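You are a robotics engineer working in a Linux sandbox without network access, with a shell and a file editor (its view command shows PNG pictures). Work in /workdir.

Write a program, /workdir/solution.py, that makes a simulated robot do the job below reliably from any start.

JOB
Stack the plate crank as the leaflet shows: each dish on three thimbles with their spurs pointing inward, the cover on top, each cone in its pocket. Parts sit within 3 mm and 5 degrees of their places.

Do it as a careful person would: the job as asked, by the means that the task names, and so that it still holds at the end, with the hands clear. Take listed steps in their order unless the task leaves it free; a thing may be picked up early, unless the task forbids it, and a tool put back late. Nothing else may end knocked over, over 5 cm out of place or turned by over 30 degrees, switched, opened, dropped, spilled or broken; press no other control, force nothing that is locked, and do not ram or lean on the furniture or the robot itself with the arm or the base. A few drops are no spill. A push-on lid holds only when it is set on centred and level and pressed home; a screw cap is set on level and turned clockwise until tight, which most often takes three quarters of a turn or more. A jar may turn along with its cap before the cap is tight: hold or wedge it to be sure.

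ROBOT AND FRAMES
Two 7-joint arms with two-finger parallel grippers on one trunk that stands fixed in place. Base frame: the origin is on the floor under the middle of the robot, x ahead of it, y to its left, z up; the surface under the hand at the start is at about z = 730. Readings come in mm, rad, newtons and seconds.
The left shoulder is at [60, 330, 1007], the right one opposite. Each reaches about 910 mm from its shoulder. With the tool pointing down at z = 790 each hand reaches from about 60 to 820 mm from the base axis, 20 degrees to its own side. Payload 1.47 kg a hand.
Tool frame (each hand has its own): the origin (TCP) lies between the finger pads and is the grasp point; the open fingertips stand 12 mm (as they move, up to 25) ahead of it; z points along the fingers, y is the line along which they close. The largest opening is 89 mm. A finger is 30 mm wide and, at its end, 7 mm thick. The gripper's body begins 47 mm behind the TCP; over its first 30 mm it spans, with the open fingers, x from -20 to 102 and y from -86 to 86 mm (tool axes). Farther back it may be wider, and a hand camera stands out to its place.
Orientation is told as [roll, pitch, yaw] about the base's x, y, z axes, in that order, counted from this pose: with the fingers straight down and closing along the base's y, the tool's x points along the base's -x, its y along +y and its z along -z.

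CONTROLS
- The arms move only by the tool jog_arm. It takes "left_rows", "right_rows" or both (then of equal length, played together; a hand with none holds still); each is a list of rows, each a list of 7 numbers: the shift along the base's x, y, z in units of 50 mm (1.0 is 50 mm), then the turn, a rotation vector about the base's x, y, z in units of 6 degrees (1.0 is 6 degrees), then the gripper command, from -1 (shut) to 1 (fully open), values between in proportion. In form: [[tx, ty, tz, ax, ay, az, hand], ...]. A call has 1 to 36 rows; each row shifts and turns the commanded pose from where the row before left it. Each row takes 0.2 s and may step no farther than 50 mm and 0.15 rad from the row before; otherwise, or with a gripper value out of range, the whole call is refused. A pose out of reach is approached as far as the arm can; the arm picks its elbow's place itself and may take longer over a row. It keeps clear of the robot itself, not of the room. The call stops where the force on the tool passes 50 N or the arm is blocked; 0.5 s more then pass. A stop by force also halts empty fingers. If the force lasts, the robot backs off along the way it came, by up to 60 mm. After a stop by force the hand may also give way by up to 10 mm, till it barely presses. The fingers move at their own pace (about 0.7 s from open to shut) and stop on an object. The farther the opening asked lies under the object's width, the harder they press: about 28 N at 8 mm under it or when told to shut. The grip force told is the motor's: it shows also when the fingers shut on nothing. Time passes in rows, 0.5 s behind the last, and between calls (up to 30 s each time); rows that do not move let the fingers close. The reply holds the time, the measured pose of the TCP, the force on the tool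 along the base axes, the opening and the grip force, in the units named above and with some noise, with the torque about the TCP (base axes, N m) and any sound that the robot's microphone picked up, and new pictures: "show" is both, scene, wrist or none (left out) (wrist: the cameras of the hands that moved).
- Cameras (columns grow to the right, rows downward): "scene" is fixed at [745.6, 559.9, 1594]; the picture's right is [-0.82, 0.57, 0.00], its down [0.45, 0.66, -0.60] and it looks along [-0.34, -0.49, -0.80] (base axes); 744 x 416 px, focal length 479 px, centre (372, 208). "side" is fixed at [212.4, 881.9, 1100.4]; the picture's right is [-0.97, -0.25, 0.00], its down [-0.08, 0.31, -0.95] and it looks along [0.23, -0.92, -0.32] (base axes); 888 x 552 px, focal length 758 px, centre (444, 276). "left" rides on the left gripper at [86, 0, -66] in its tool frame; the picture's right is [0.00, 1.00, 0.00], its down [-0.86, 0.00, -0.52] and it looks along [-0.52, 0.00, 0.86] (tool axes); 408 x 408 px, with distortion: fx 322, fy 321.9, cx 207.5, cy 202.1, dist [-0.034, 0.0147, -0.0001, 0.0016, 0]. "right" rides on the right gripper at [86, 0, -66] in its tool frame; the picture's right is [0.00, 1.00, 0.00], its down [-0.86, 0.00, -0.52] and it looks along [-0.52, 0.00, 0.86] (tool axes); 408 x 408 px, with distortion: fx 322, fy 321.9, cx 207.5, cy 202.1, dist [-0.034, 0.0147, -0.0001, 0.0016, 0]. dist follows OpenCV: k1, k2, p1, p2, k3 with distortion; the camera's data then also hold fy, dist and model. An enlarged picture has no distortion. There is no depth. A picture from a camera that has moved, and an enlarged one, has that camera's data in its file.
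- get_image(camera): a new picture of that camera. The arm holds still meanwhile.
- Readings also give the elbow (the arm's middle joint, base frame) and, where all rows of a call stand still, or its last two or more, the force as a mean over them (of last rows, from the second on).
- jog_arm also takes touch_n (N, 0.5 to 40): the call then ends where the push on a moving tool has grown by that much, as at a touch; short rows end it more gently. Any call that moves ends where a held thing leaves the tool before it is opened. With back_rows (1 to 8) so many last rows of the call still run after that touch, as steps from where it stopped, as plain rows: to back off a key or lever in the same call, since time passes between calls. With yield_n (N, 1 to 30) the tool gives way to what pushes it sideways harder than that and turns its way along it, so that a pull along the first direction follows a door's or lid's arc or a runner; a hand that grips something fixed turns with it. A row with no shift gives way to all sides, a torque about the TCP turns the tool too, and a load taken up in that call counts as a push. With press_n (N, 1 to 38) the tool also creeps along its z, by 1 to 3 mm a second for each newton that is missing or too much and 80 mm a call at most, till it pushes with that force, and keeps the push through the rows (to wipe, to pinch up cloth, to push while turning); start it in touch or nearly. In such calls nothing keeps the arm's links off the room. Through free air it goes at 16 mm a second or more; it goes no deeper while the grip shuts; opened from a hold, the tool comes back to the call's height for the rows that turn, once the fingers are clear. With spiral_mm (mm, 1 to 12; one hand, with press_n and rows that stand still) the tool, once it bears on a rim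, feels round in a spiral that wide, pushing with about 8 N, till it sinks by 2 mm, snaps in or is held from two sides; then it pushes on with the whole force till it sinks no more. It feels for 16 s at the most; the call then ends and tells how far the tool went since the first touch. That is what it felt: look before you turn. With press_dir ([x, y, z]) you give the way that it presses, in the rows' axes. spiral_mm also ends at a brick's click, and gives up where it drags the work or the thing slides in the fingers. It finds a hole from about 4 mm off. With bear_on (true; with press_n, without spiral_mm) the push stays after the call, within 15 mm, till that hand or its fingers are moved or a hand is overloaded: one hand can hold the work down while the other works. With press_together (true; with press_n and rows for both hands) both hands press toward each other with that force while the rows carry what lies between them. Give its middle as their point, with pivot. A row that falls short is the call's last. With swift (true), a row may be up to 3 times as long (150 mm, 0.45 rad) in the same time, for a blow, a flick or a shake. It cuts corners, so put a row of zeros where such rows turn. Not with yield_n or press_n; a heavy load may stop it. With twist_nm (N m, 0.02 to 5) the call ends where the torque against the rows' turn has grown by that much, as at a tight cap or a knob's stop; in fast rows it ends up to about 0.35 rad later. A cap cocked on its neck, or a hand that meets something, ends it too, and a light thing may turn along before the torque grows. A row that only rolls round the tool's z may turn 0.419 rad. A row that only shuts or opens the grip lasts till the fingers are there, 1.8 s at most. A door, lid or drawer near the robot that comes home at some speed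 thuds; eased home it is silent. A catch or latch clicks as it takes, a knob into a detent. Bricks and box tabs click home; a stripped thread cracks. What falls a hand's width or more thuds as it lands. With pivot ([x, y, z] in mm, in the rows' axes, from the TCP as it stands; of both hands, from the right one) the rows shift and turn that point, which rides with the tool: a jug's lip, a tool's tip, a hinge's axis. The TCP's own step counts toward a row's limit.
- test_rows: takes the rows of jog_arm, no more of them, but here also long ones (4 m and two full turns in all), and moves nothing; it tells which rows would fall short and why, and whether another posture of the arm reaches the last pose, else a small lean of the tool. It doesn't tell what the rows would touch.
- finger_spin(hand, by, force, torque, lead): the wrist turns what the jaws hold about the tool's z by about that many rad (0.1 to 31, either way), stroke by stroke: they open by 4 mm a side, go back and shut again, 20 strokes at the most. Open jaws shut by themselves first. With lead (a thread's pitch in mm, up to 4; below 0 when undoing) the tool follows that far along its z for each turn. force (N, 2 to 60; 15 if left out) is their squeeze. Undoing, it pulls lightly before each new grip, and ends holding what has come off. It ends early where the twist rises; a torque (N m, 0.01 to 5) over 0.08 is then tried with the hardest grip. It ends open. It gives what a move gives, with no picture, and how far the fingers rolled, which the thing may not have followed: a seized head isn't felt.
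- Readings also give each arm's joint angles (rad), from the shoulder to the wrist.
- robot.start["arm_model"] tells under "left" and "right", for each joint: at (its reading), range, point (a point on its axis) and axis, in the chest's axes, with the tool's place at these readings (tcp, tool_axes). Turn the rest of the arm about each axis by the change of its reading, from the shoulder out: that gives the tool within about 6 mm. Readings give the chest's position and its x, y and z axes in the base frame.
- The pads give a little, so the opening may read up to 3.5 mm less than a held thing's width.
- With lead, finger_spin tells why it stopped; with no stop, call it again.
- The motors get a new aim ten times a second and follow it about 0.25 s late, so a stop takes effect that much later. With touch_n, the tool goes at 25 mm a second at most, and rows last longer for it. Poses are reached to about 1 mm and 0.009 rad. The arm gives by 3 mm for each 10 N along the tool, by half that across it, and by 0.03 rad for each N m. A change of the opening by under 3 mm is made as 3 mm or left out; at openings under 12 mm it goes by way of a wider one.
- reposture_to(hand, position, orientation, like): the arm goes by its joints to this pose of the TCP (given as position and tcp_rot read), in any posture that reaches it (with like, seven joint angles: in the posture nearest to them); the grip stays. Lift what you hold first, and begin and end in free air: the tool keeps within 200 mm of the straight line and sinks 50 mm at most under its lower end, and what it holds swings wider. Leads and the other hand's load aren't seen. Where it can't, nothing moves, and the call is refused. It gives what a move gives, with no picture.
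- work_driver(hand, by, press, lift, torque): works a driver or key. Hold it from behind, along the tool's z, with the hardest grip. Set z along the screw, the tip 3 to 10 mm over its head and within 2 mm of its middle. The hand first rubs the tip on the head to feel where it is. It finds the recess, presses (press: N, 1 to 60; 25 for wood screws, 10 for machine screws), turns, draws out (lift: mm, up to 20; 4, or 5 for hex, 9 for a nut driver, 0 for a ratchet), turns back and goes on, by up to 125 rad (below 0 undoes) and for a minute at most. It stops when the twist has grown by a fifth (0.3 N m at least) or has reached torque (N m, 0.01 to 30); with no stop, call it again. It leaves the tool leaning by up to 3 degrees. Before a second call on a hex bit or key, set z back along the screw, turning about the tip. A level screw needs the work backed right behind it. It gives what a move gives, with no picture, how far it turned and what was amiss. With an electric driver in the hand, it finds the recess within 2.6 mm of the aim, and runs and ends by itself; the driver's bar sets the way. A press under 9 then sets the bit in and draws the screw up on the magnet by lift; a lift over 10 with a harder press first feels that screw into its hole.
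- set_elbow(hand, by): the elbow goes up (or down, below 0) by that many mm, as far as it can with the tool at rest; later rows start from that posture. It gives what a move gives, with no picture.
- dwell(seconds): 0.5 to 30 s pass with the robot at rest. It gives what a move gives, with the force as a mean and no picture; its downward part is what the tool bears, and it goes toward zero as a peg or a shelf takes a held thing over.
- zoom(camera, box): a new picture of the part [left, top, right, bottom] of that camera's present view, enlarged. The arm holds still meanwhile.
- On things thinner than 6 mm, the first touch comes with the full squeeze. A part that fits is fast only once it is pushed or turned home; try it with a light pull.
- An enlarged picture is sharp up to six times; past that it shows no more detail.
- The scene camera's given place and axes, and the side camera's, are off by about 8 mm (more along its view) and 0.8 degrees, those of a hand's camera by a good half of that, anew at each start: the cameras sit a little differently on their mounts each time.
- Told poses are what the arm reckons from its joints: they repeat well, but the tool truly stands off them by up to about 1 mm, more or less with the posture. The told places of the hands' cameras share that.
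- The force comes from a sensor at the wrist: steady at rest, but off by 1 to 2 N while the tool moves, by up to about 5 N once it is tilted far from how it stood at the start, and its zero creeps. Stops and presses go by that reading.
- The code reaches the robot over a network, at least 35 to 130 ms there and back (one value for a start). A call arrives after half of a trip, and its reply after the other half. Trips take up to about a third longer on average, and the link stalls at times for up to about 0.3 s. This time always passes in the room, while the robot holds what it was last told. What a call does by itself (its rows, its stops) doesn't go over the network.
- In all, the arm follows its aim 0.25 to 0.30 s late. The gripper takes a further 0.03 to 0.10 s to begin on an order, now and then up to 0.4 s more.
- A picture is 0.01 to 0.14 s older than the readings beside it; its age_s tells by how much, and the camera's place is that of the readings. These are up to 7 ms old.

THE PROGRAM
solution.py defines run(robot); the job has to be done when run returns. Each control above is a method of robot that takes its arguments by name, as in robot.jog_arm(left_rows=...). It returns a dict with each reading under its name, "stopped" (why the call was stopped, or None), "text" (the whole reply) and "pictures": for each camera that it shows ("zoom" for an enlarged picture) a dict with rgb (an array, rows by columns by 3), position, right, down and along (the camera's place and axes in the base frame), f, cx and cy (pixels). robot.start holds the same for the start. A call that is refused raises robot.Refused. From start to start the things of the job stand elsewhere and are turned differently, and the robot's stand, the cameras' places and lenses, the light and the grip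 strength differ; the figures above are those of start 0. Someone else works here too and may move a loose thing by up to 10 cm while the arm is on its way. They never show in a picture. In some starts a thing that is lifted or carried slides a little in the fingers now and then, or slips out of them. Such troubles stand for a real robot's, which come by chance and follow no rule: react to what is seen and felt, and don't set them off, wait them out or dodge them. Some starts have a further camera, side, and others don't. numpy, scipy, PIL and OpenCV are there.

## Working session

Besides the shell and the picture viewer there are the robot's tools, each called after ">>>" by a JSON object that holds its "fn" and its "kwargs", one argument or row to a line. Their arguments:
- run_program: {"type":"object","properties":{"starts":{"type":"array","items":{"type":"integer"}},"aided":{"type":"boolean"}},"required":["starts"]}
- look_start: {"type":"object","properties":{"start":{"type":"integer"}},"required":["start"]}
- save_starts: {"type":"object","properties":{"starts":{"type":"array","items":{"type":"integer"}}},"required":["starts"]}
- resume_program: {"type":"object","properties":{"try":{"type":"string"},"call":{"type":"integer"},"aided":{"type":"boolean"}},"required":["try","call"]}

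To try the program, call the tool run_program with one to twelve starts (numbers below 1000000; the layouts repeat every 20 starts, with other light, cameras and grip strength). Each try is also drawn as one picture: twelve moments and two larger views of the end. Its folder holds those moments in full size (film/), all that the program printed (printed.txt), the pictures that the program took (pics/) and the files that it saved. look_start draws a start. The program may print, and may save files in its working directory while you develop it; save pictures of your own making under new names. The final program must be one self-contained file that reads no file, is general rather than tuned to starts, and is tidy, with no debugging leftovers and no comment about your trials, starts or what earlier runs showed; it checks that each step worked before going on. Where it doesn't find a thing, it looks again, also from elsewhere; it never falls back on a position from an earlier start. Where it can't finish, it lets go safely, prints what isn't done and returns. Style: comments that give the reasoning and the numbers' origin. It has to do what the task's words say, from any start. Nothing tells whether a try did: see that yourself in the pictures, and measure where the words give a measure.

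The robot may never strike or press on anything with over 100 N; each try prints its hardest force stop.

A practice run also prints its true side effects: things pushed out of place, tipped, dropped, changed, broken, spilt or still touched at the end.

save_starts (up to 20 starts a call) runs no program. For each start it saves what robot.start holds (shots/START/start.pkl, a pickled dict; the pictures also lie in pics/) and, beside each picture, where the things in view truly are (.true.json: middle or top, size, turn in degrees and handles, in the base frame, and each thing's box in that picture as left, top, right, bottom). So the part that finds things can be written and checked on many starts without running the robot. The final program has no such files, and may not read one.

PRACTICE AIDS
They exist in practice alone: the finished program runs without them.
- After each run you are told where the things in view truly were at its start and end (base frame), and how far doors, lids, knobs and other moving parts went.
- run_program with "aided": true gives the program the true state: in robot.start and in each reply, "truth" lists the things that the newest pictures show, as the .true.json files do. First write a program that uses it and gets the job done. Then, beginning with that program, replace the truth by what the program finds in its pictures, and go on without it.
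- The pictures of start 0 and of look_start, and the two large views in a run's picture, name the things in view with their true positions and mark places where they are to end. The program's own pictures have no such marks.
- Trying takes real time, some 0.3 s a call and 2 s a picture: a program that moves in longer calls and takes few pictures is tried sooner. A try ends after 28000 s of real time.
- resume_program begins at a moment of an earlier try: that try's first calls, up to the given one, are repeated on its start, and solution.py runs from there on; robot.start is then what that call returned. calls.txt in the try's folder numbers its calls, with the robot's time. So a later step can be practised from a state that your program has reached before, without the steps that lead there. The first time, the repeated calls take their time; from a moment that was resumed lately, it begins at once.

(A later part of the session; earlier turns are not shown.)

View /workdir/pics/a.png

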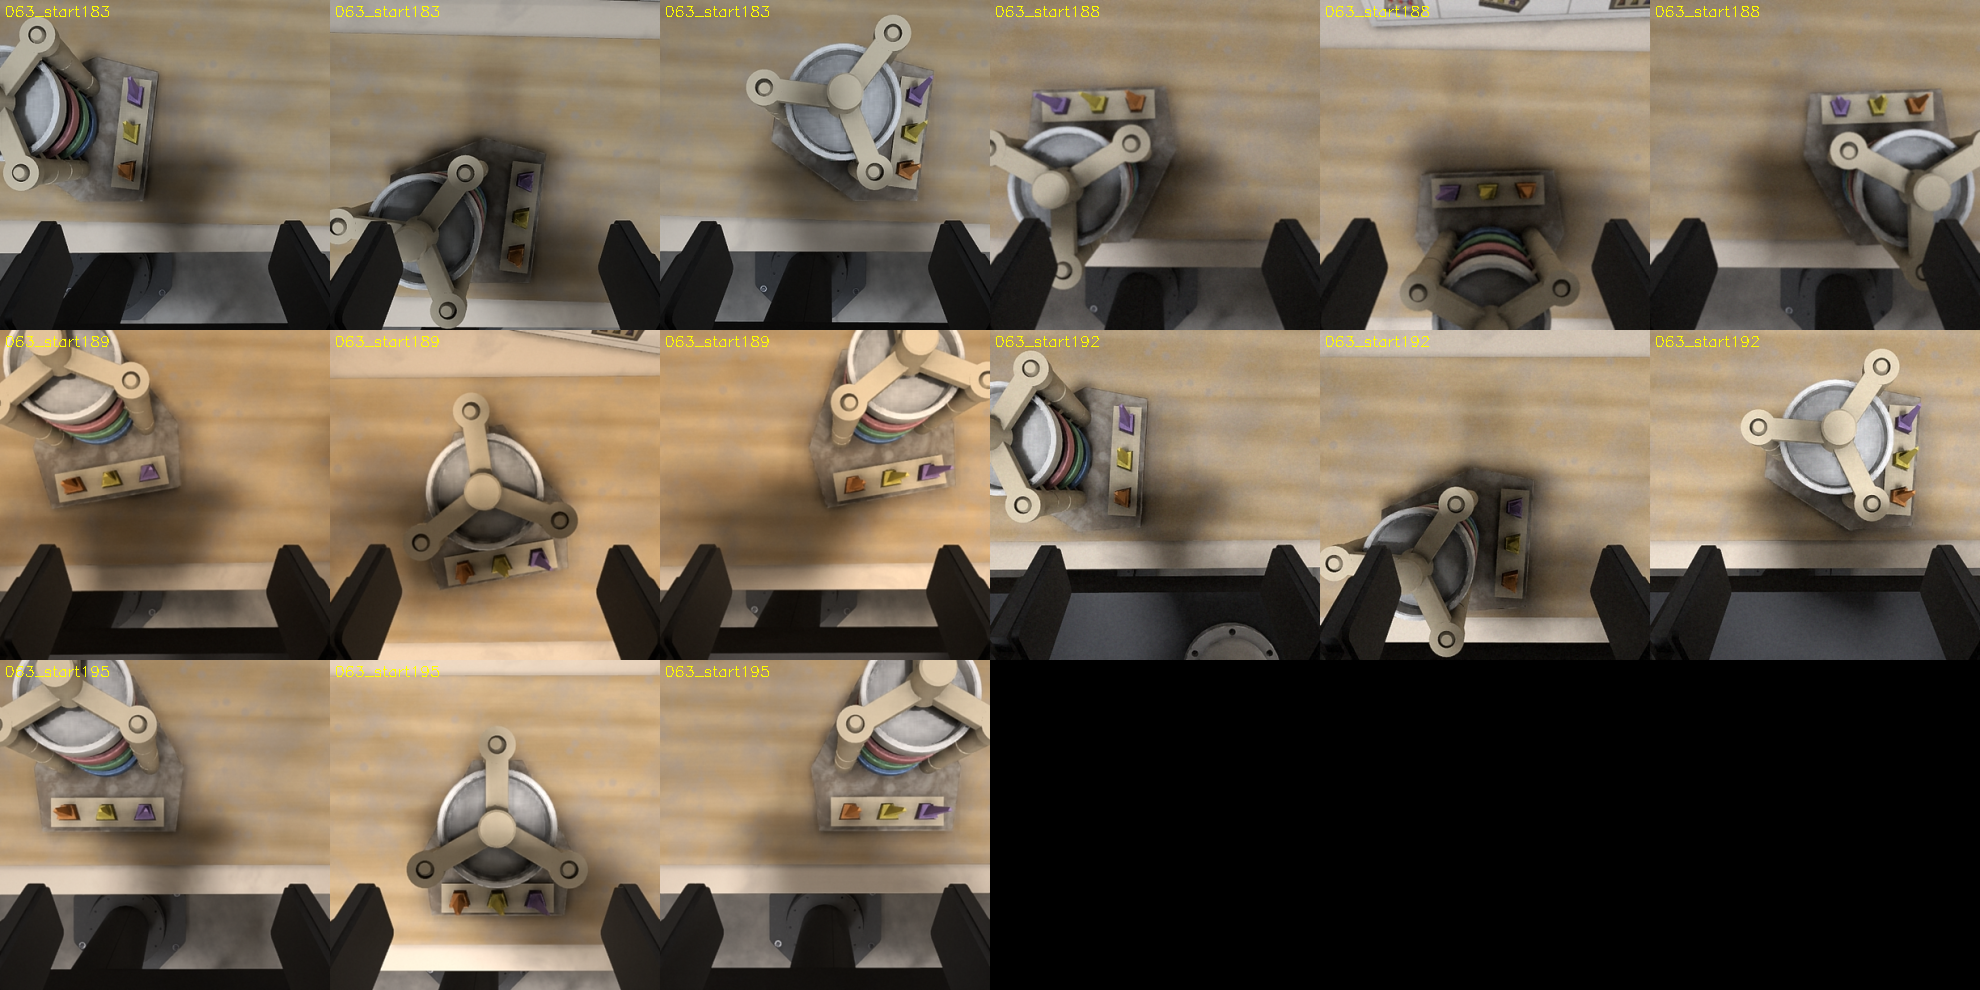

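```bash
cd /workdir && sed -n 1,26p runs/063_start188/debug.txt | cut -c1-220; sed -n 378,456p runs/063_start188/debug.txt | cut -c1-230
```

```text
[31 48s] STOP stopped in row 10 (right hand): the force on the tool changed by as much as was asked; the commanded pose now lies on the row's line, as far along as the tool got [([481.9, -12.7, 781.4], 0.0)]
[31 48s]   feel True d(0.2,-0.0,6.4|-0.0,0.1,-0.1) [0.  0.2 0.3] 0.0
[46 68s]   fit_mount v6 base q0.64 (480.0,-15.3,748.4) y1.8 t0.4 d(-1.6,-2.6,6.4|0.4,0.0,-0.8) n9
[46 68s]   fit_mount v7 base q0.76 (483.6,-15.0,748.3) y1.9 t0.5 d(1.9,-2.3,6.3|0.4,0.4,-0.7) n9
[46 68s]   fit_mount v8 base q0.67 (481.0,-10.2,747.7) y2.1 t0.3 d(-0.7,2.5,5.7|-0.1,0.3,-0.5) n9
[46 68s]   fit_mount v9 base q0.62 (477.9,-12.0,748.3) y1.9 t0.4 d(-3.7,0.7,6.3|0.1,0.4,-0.7) n9
[49 74s]   find_one v10 leaflet q0.71 L1677 (760.3,-46.7,730.0) y2.9 t0.0 d(0.3,-0.7,0.0|0.0,-0.0,-0.1)
[72 110s] STOP stopped in row 11 (left hand): the force on the tool changed by as much as was asked; the commanded pose now lies on the row's line, as far along as the tool got [([481.9, -13.9, 781.3], 0.0)]
[72 110s]   feel True d(0.9,-0.9,6.3|0.2,0.1,-0.0) [ 0.2 -0.2  0.2] 0.0
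[86 129s]   fit_mount v15 base q0.63 (463.7,5.0,743.2) y1.9 t0.1 d(-17.3,18.1,1.2|-0.1,-0.0,-0.6) n9
[86 129s]   fit_mount v16 base q0.72 (459.1,12.4,743.6) y2.1 t0.6 d(-21.9,25.5,1.6|0.6,0.2,-0.4) n9
[86 129s]   fit_mount v17 base q0.67 (450.3,4.9,744.0) y2.1 t0.4 d(-30.7,17.9,2.0|-0.0,0.4,-0.4) n9
[86 129s]   fit_mount v18 base q0.70 (457.1,-0.4,743.5) y1.9 t0.5 d(-23.9,12.6,1.5|-0.4,0.4,-0.5) n9
[86 129s]   find_one v0 board q0.66 L7961 (550.2,-36.0,730.0) y0.2 t0.0 d(0.2,0.0,0.0|0.0,-0.0,-0.6)
[86 129s]   find_one v0 board q0.53 L7764 (549.9,35.4,730.0) y0.2 t0.0 d(-0.1,-0.6,0.0|-0.0,-0.0,-0.6)
[86 129s]   find_one v0 board q0.52 L5684 (511.5,-34.6,730.0) y0.1 t0.0 d(1.5,1.4,-0.0|0.0,-0.0,0.1)
[86 129s] stock 20s blue dish [427. 309. 742.], pink dish [440. 155. 742.], white dish [565. 315. 742.], green dish [679. 144. 741.], cover [713. 316. 742.], orange cone [ 565. -356.  742.], yellow cone [ 507. -390.  742
[87 129s] plan thimble (493.7,-170.8,742.1) y16.9 t0.0 left cost 0.9 to (484.0,57.3,758.0) y-117.9 t0.0 L0/0 w22 az30 lean0 at[ 0.  0. 37.] tw 96/-55 0.1s
[91 157s]   sight v19 thimble q0.67 (492.0,-171.5,742.1) y21.1 t0.0 d(-1.7,-0.6,0.1|0.0,-0.0,4.2) n18
[93 162s]   feel False d(0.3,-0.0,-0.1|-0.2,0.0,0.1) [ 0.1 -0.3 -0.3] 36.1
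[94 163s]   fingers 0 22.0 [ 0.4 -0.6 -0.2]
[99 170s]   measure_held v20 thimble q0.61 (484.0,56.8,803.0) y-118.1 t0.2 d(0.2,-0.1,0.3|0.0,-0.0,0.2) n1
[99 170s]   measure_held v20 thimble q0.61 (484.0,56.8,802.9) y-118.1 t0.3 d(0.2,-0.1,0.4|-0.0,0.1,0.2) n27
[99 170s]   measure_stack v20 base q0.73 L506 (456.9,5.9,742.2) y2.0 t0.0 d(0.0,-0.2,0.2|0.0,0.0,-0.1)
[99 170s]   measure_stack v20 base q0.72 L506 (456.9,5.9,742.2) y2.0 t0.0 d(0.0,-0.2,0.2|0.0,0.0,-0.1)
[99 170s]   measure_stack v20 base q0.73 L506 (456.9,5.9,742.2) y2.0 t0.0 d(-0.0,-0.1,0.1|-0.0,0.0,0.0)
[535 828s]   fingers 31 31.9 [0.1 0.4 0. ]
[537 829s]   measure_stack v77 base q0.62 L1165 (457.3,5.2,741.3) y2.4 t0.0 d(0.4,-0.9,-0.7|0.0,0.0,0.3)
[537 829s]   measure_stack v77 base q0.62 L1175 (457.3,5.1,741.2) y2.5 t0.0 d(0.4,-0.9,-0.8|0.0,0.0,0.4)
[537 829s]   measure_stack v77 base q0.62 L1169 (457.2,5.2,741.1) y2.5 t0.0 d(-0.1,0.0,-0.1|0.0,0.0,-0.0)
[537 829s]   misfit v77 yellow cone q0.73 (542.7,9.4,757.6) y2.5 t0.4 d(0.4,0.6,0.3|0.1,-0.3,0.1) n1
[582 877s]   propped v78 cone q0.26 (721.8,-350.4,754.2) y77.7 t27.1 d(0.3,8.1,-3.8|22.3,-15.3,0.5) n7
[582 877s]   propped v78 cone q0.23 (717.6,-341.5,749.3) y-117.9 t13.2 d(0.6,-2.5,-0.7|-11.3,-6.9,2.7) n7
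[582 877s] stock 26s purple cone [ 742. -355.  749.] t84
[587 912s] plan purple cone (741.7,-355.2,748.7) y65.1 t84.4 right cost 14.5 to (600.6,-185.8,742.0) y0.0 t0.0 L50/35 w9.5 az-73 lean-35 at[  6. -20.  47.] tw -24/-85 0.4s
[588 912s] plan purple cone (600.6,-185.8,742.0) y0.0 t0.0 right cost 6.2 to (540.2,53.2,758.0) y2.1 t0.0 L8/8 w21 az16 lean-8 at[17.  2. 34.] tw 1/-20 1.1s
[595 927s]   sight v88 purple cone q0.49 (739.6,-350.7,739.4) y61.4 t66.1 d(-2.1,4.6,-9.3|17.6,13.4,6.1) n25
[596 927s] plan purple cone (739.6,-350.7,739.4) y61.4 t66.1 right cost 12.0 to (600.6,-160.8,742.0) y0.0 t0.0 L34/35 w9.5 az-73 lean-35 at[  6. -20.  47.] tw -23/-88 0.4s
[597 927s] plan purple cone (600.6,-160.8,742.0) y0.0 t0.0 right cost 6.2 to (540.2,53.2,758.0) y2.1 t0.0 L8/8 w21 az16 lean-8 at[17.  2. 34.] tw -1/-20 1.3s
[603 958s]   sight v90 purple cone q0.48 (740.6,-350.3,741.8) y63.7 t68.3 d(1.0,0.4,2.4|-2.6,-1.6,0.8) n25
[608 969s]   feel False d(0.5,0.5,0.3|-0.1,-0.1,-0.2) [1.2 0.3 0. ] 24.0
[609 970s]   fingers 0 6.8 [1.3 0.1 0.4]
[610 972s] STOP stopped in row 2 (right hand): the held thing left the tool; the commanded pose is now the measured one [([704.7, -346.5, 801.5], 0.0)]
[610 972s] !! Trying again: the right hand ended 1 mm from its goal (stopped in row 2 (right hand): the held thing left the tool; the commanded pose is now the measured one).
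[611 972s]   fingers 0 0.0 [ 1.1  0.4 -0.3]
[612 974s]   fingers 19.5 20.0 [ 1.2  0.6 -0.1]
[620 983s]   propped v92 cone q0.11 (719.2,-326.3,823.8) y173.0 t29.0 d(-12.0,-1.5,1.8|0.4,29.1,9.1) n7
[620 983s] stock 2s purple cone [ 751. -326.  738.] t90
[627 992s]   measure_stack v95 base q0.56 L9899 (458.9,6.1,741.9) y2.1 t0.2 d(2.0,-0.0,-0.1|-0.2,-0.1,0.0)
[627 992s]   measure_stack v95 base q0.56 L9899 (458.9,6.1,741.9) y2.1 t0.2 d(2.0,-0.0,-0.1|-0.2,-0.1,0.0)
[627 992s]   measure_stack v95 base q0.57 L9868 (458.9,5.8,742.0) y2.2 t0.4 d(0.0,-0.2,0.1|-0.1,-0.0,0.0)
[627 992s]   misfit v95 cover q0.61 (458.8,6.8,878.1) y2.2 t0.9 d(0.1,0.2,0.2|-0.6,0.6,0.1) n1
[627 992s] stock 0s purple cone [ 751. -326.  738.] t90
[628 992s] plan purple cone (751.2,-325.7,738.2) y10.0 t90.0 right cost 13.6 to (600.6,-189.3,750.1) y-0.0 t90.0 L0/0 w57.0 az17 lean-0 at[ 14. -15.  28.] tw 7/-17 0.2s
[629 992s] plan purple cone (600.6,-189.3,750.1) y-0.0 t90.0 right cost 7.8 to (600.6,-160.8,742.0) y-90.0 t0.0 L35/55 w9.5 az107 lean55 at[  7. -22.  45.] tw 71/0 0.4s
[639 1032s]   sight v98 purple cone q0.77 (748.7,-324.3,737.8) y10.0 t91.4 d(-2.5,1.4,-0.4|-1.7,1.3,-0.4) n25
[644 1043s]   feel False d(0.2,-0.3,0.2|0.0,-0.0,-0.2) [0.5 0.  0.2] 68.9
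[645 1045s]   fingers 0 57.2 [0.6 0.2 0.1]
[651 1054s]   feel False d(0.4,-0.1,-0.1|-0.1,0.1,0.1) [0.4 0.2 0.1] 56.8
[652 1056s]   feel False d(0.6,0.1,0.6|-0.1,0.0,0.1) [ 0.5  0.  -0.1] 56.8
[653 1057s]   fingers 67.0 66.9 [ 0.4 -0.2 -0.1]
[655 1058s] plan purple cone (600.6,-189.3,750.1) y-0.0 t90.0 right cost 13.9 to (500.6,-161.1,742.0) y0.0 t0.0 L35/55 w9.5 az107 lean55 at[  7. -22.  45.] tw 71/89 0.4s
[656 1058s] plan purple cone (500.6,-161.1,742.0) y0.0 t0.0 right cost 6.1 to (540.2,53.2,758.0) y2.1 t0.0 L8/8 w21 az16 lean-8 at[17.  2. 34.] tw -4/-20 1.7s
[661 1093s]   sight v100 purple cone q0.76 (601.3,-187.0,749.4) y5.1 t88.6 d(0.7,2.3,-0.8|1.4,0.5,5.5) n25
[665 1101s]   feel False d(0.2,-0.2,0.5|-0.1,-0.3,-0.2) [ 0.2  0.4 -0.2] 24.0
[666 1102s]   fingers 0 5.9 [0.1 0.2 0.1]
[668 1104s] STOP stopped in row 2 (right hand): the held thing left the tool; the commanded pose is now the measured one [([597.3, -142.0, 839.3], 0.0)]
[668 1104s] !! Trying again: the right hand ended 1 mm from its goal (stopped in row 2 (right hand): the held thing left the tool; the commanded pose is now the measured one).
[669 1105s]   fingers 0 0.0 [ 0.3  0.6 -0.2]
[670 1106s]   fingers 19.5 20.0 [ 0.3  0.6 -0.2]
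[677 1115s]   propped v102 cone q0.23 (604.5,-224.0,745.0) y-55.0 t10.4 d(-2.7,-6.5,-5.0|-9.9,-3.2,4.7) n7
[677 1115s]   propped v102 cone q0.14 (587.4,-212.0,871.3) y-171.4 t6.9 d(1.2,-0.5,-6.7|-2.3,-6.5,8.4) n7
[677 1115s]   propped v102 cone q0.20 (596.9,-208.1,743.6) y44.7 t15.3 d(-1.3,-4.1,-6.4|-13.6,7.2,0.3) n7
[677 1115s]   propped v102 cone q0.19 (588.8,-177.8,741.6) y-163.5 t21.3 d(-1.9,8.2,-8.4|19.7,8.2,15.3) n7
[677 1115s] stock 3s purple cone [ 611. -226.  750.] t90
[684 1123s]   measure_stack v105 base q0.58 L9899 (459.2,6.1,741.5) y2.1 t0.3 d(2.3,-0.0,-0.5|-0.3,-0.1,0.0)
[684 1123s]   measure_stack v105 base q0.58 L9885 (459.2,6.1,741.5) y2.1 t0.3 d(2.3,-0.0,-0.5|-0.3,-0.1,0.0)
[684 1123s]   measure_stack v105 base q0.59 L9878 (459.2,5.8,741.5) y2.2 t0.4 d(0.0,-0.3,-0.0|-0.1,-0.0,0.1)
[684 1123s]   misfit v105 cover q0.63 (459.1,6.9,877.6) y2.3 t0.8 d(0.1,0.2,0.1|-0.5,0.3,0.1) n1
[684 1123s] stock 0s purple cone [ 611. -226.  750.] t90
[685 1123s] plan purple cone (610.8,-225.8,750.5) y9.6 t90.0 right cost 10.5 to (604.1,-160.9,750.0) y90.0 t90.0 L0/0 w57.0 az90 lean-0 at[19. -0. 28.] tw 22/72 0.4s
[686 1123s] plan purple cone (604.1,-160.9,750.0) y90.0 t90.0 right cost 8.0 to (575.6,-160.9,742.0) y-60.0 t0.0 L55/35 w9.5 az0 lean-35 at[21.  0. 47.] tw -19/-76 0.5s
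[692 1159s]   sight v108 purple cone q0.77 (609.9,-224.7,749.6) y-120.4 t89.4 d(-0.8,1.1,-0.9|1.2,-0.8,0.6) n25
[697 1169s]   feel False d(-0.0,0.0,0.3|0.3,0.0,0.3) [ 0.4 -0.1 -0.3] 68.9
[698 1171s]   fingers 0 57.2 [ 0.4 -0.1 -0.2]
[702 1178s]   feel False d(0.3,0.0,0.0|-0.1,-0.1,0.1) [ 0.5 -0.1 -0.2] 57.2
[703 1180s]   feel False d(0.2,0.2,0.0|-0.1,-0.1,-0.0) [ 0.3 -0.1 -0.1] 57.2
[704 1181s]   fingers 67.0 66.9 [0.5 0.  0.1]
[706 1182s] plan purple cone (604.1,-160.9,750.0) y90.0 t90.0 right cost 14.1 to (575.6,-160.9,742.0) y-60.0 t0.0 L55/35 w9.5 az0 lean-35 at[21.  0. 47.] tw -19/-76 0.4s
[707 1182s] plan purple cone (575.6,-160.9,742.0) y-60.0 t0.0 right cost 6.1 to (540.2,53.2,758.0) y2.1 t0.0 L8/8 w21 az16 lean-8 at[17.  2. 34.] tw -60/-20 1.2s
[712 1215s]   sight v110 purple cone q0.76 (602.7,-163.5,750.5) y73.8 t90.0 d(-1.4,-2.7,0.5|-0.1,0.0,-0.6) n25
[717 1226s]   feel False d(-0.3,0.6,0.5|0.1,-0.0,-0.0) [1.7 0.2 0.2] 24.0
[718 1227s]   fingers 0 9.9 [1.8 0.  0.4]
[722 1236s]   feel False d(-0.1,0.7,-0.9|0.2,0.1,0.2) [ 0.1 -0.5  0.1] 9.9
[723 1238s]   feel False d(-0.2,0.6,1.3|0.2,0.2,0.2) [-0.4 -0.9  2.7] 9.9
[724 1239s]   fingers 19.5 19.6 [ 0.  -0.5  0.3]
[726 1240s] plan purple cone (575.6,-160.9,742.0) y-60.0 t0.0 right cost 6.1 to (540.2,53.2,758.0) y2.1 t0.0 L8/8 w21 az16 lean-8 at[17.  2. 34.] tw -60/-20 1.2s
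[731 1247s]   sight v112 purple cone q0.88 (574.9,-160.3,741.9) y-61.3 t0.1 d(-0.7,0.5,-0.1|0.1,0.0,-1.3) n18
[733 1251s]   feel False d(-0.0,-0.2,0.3|-0.2,0.1,0.1) [ 0.2 -0.4 -0.2] 31.7
[734 1252s]   fingers 0 20.9 [ 0.3 -0.4  0. ]
[740 1260s]   measure_held v113 purple cone q0.66 (540.1,52.6,803.1) y2.2 t0.3 d(-0.2,-0.0,-0.4|-0.2,-0.1,-0.0) n1
[740 1260s]   measure_held v113 purple cone q0.66 (540.9,52.9,804.0) y2.2 t0.7 d(0.6,-0.0,-1.4|-0.2,-0.8,0.0) n27
[740 1260s]   measure_stack v113 base q0.61 L1413 (457.4,5.4,741.7) y2.4 t0.0 d(0.5,-0.7,-0.3|0.0,0.0,0.3)
[740 1260s]   measure_stack v113 base q0.60 L1432 (457.2,5.3,741.3) y2.4 t0.0 d(0.3,-0.8,-0.7|0.0,0.0,0.4)
[740 1260s]   measure_stack v113 base q0.60 L1423 (457.3,5.4,741.6) y2.4 t0.0 d(0.1,0.0,0.3|0.0,0.0,-0.0)
```

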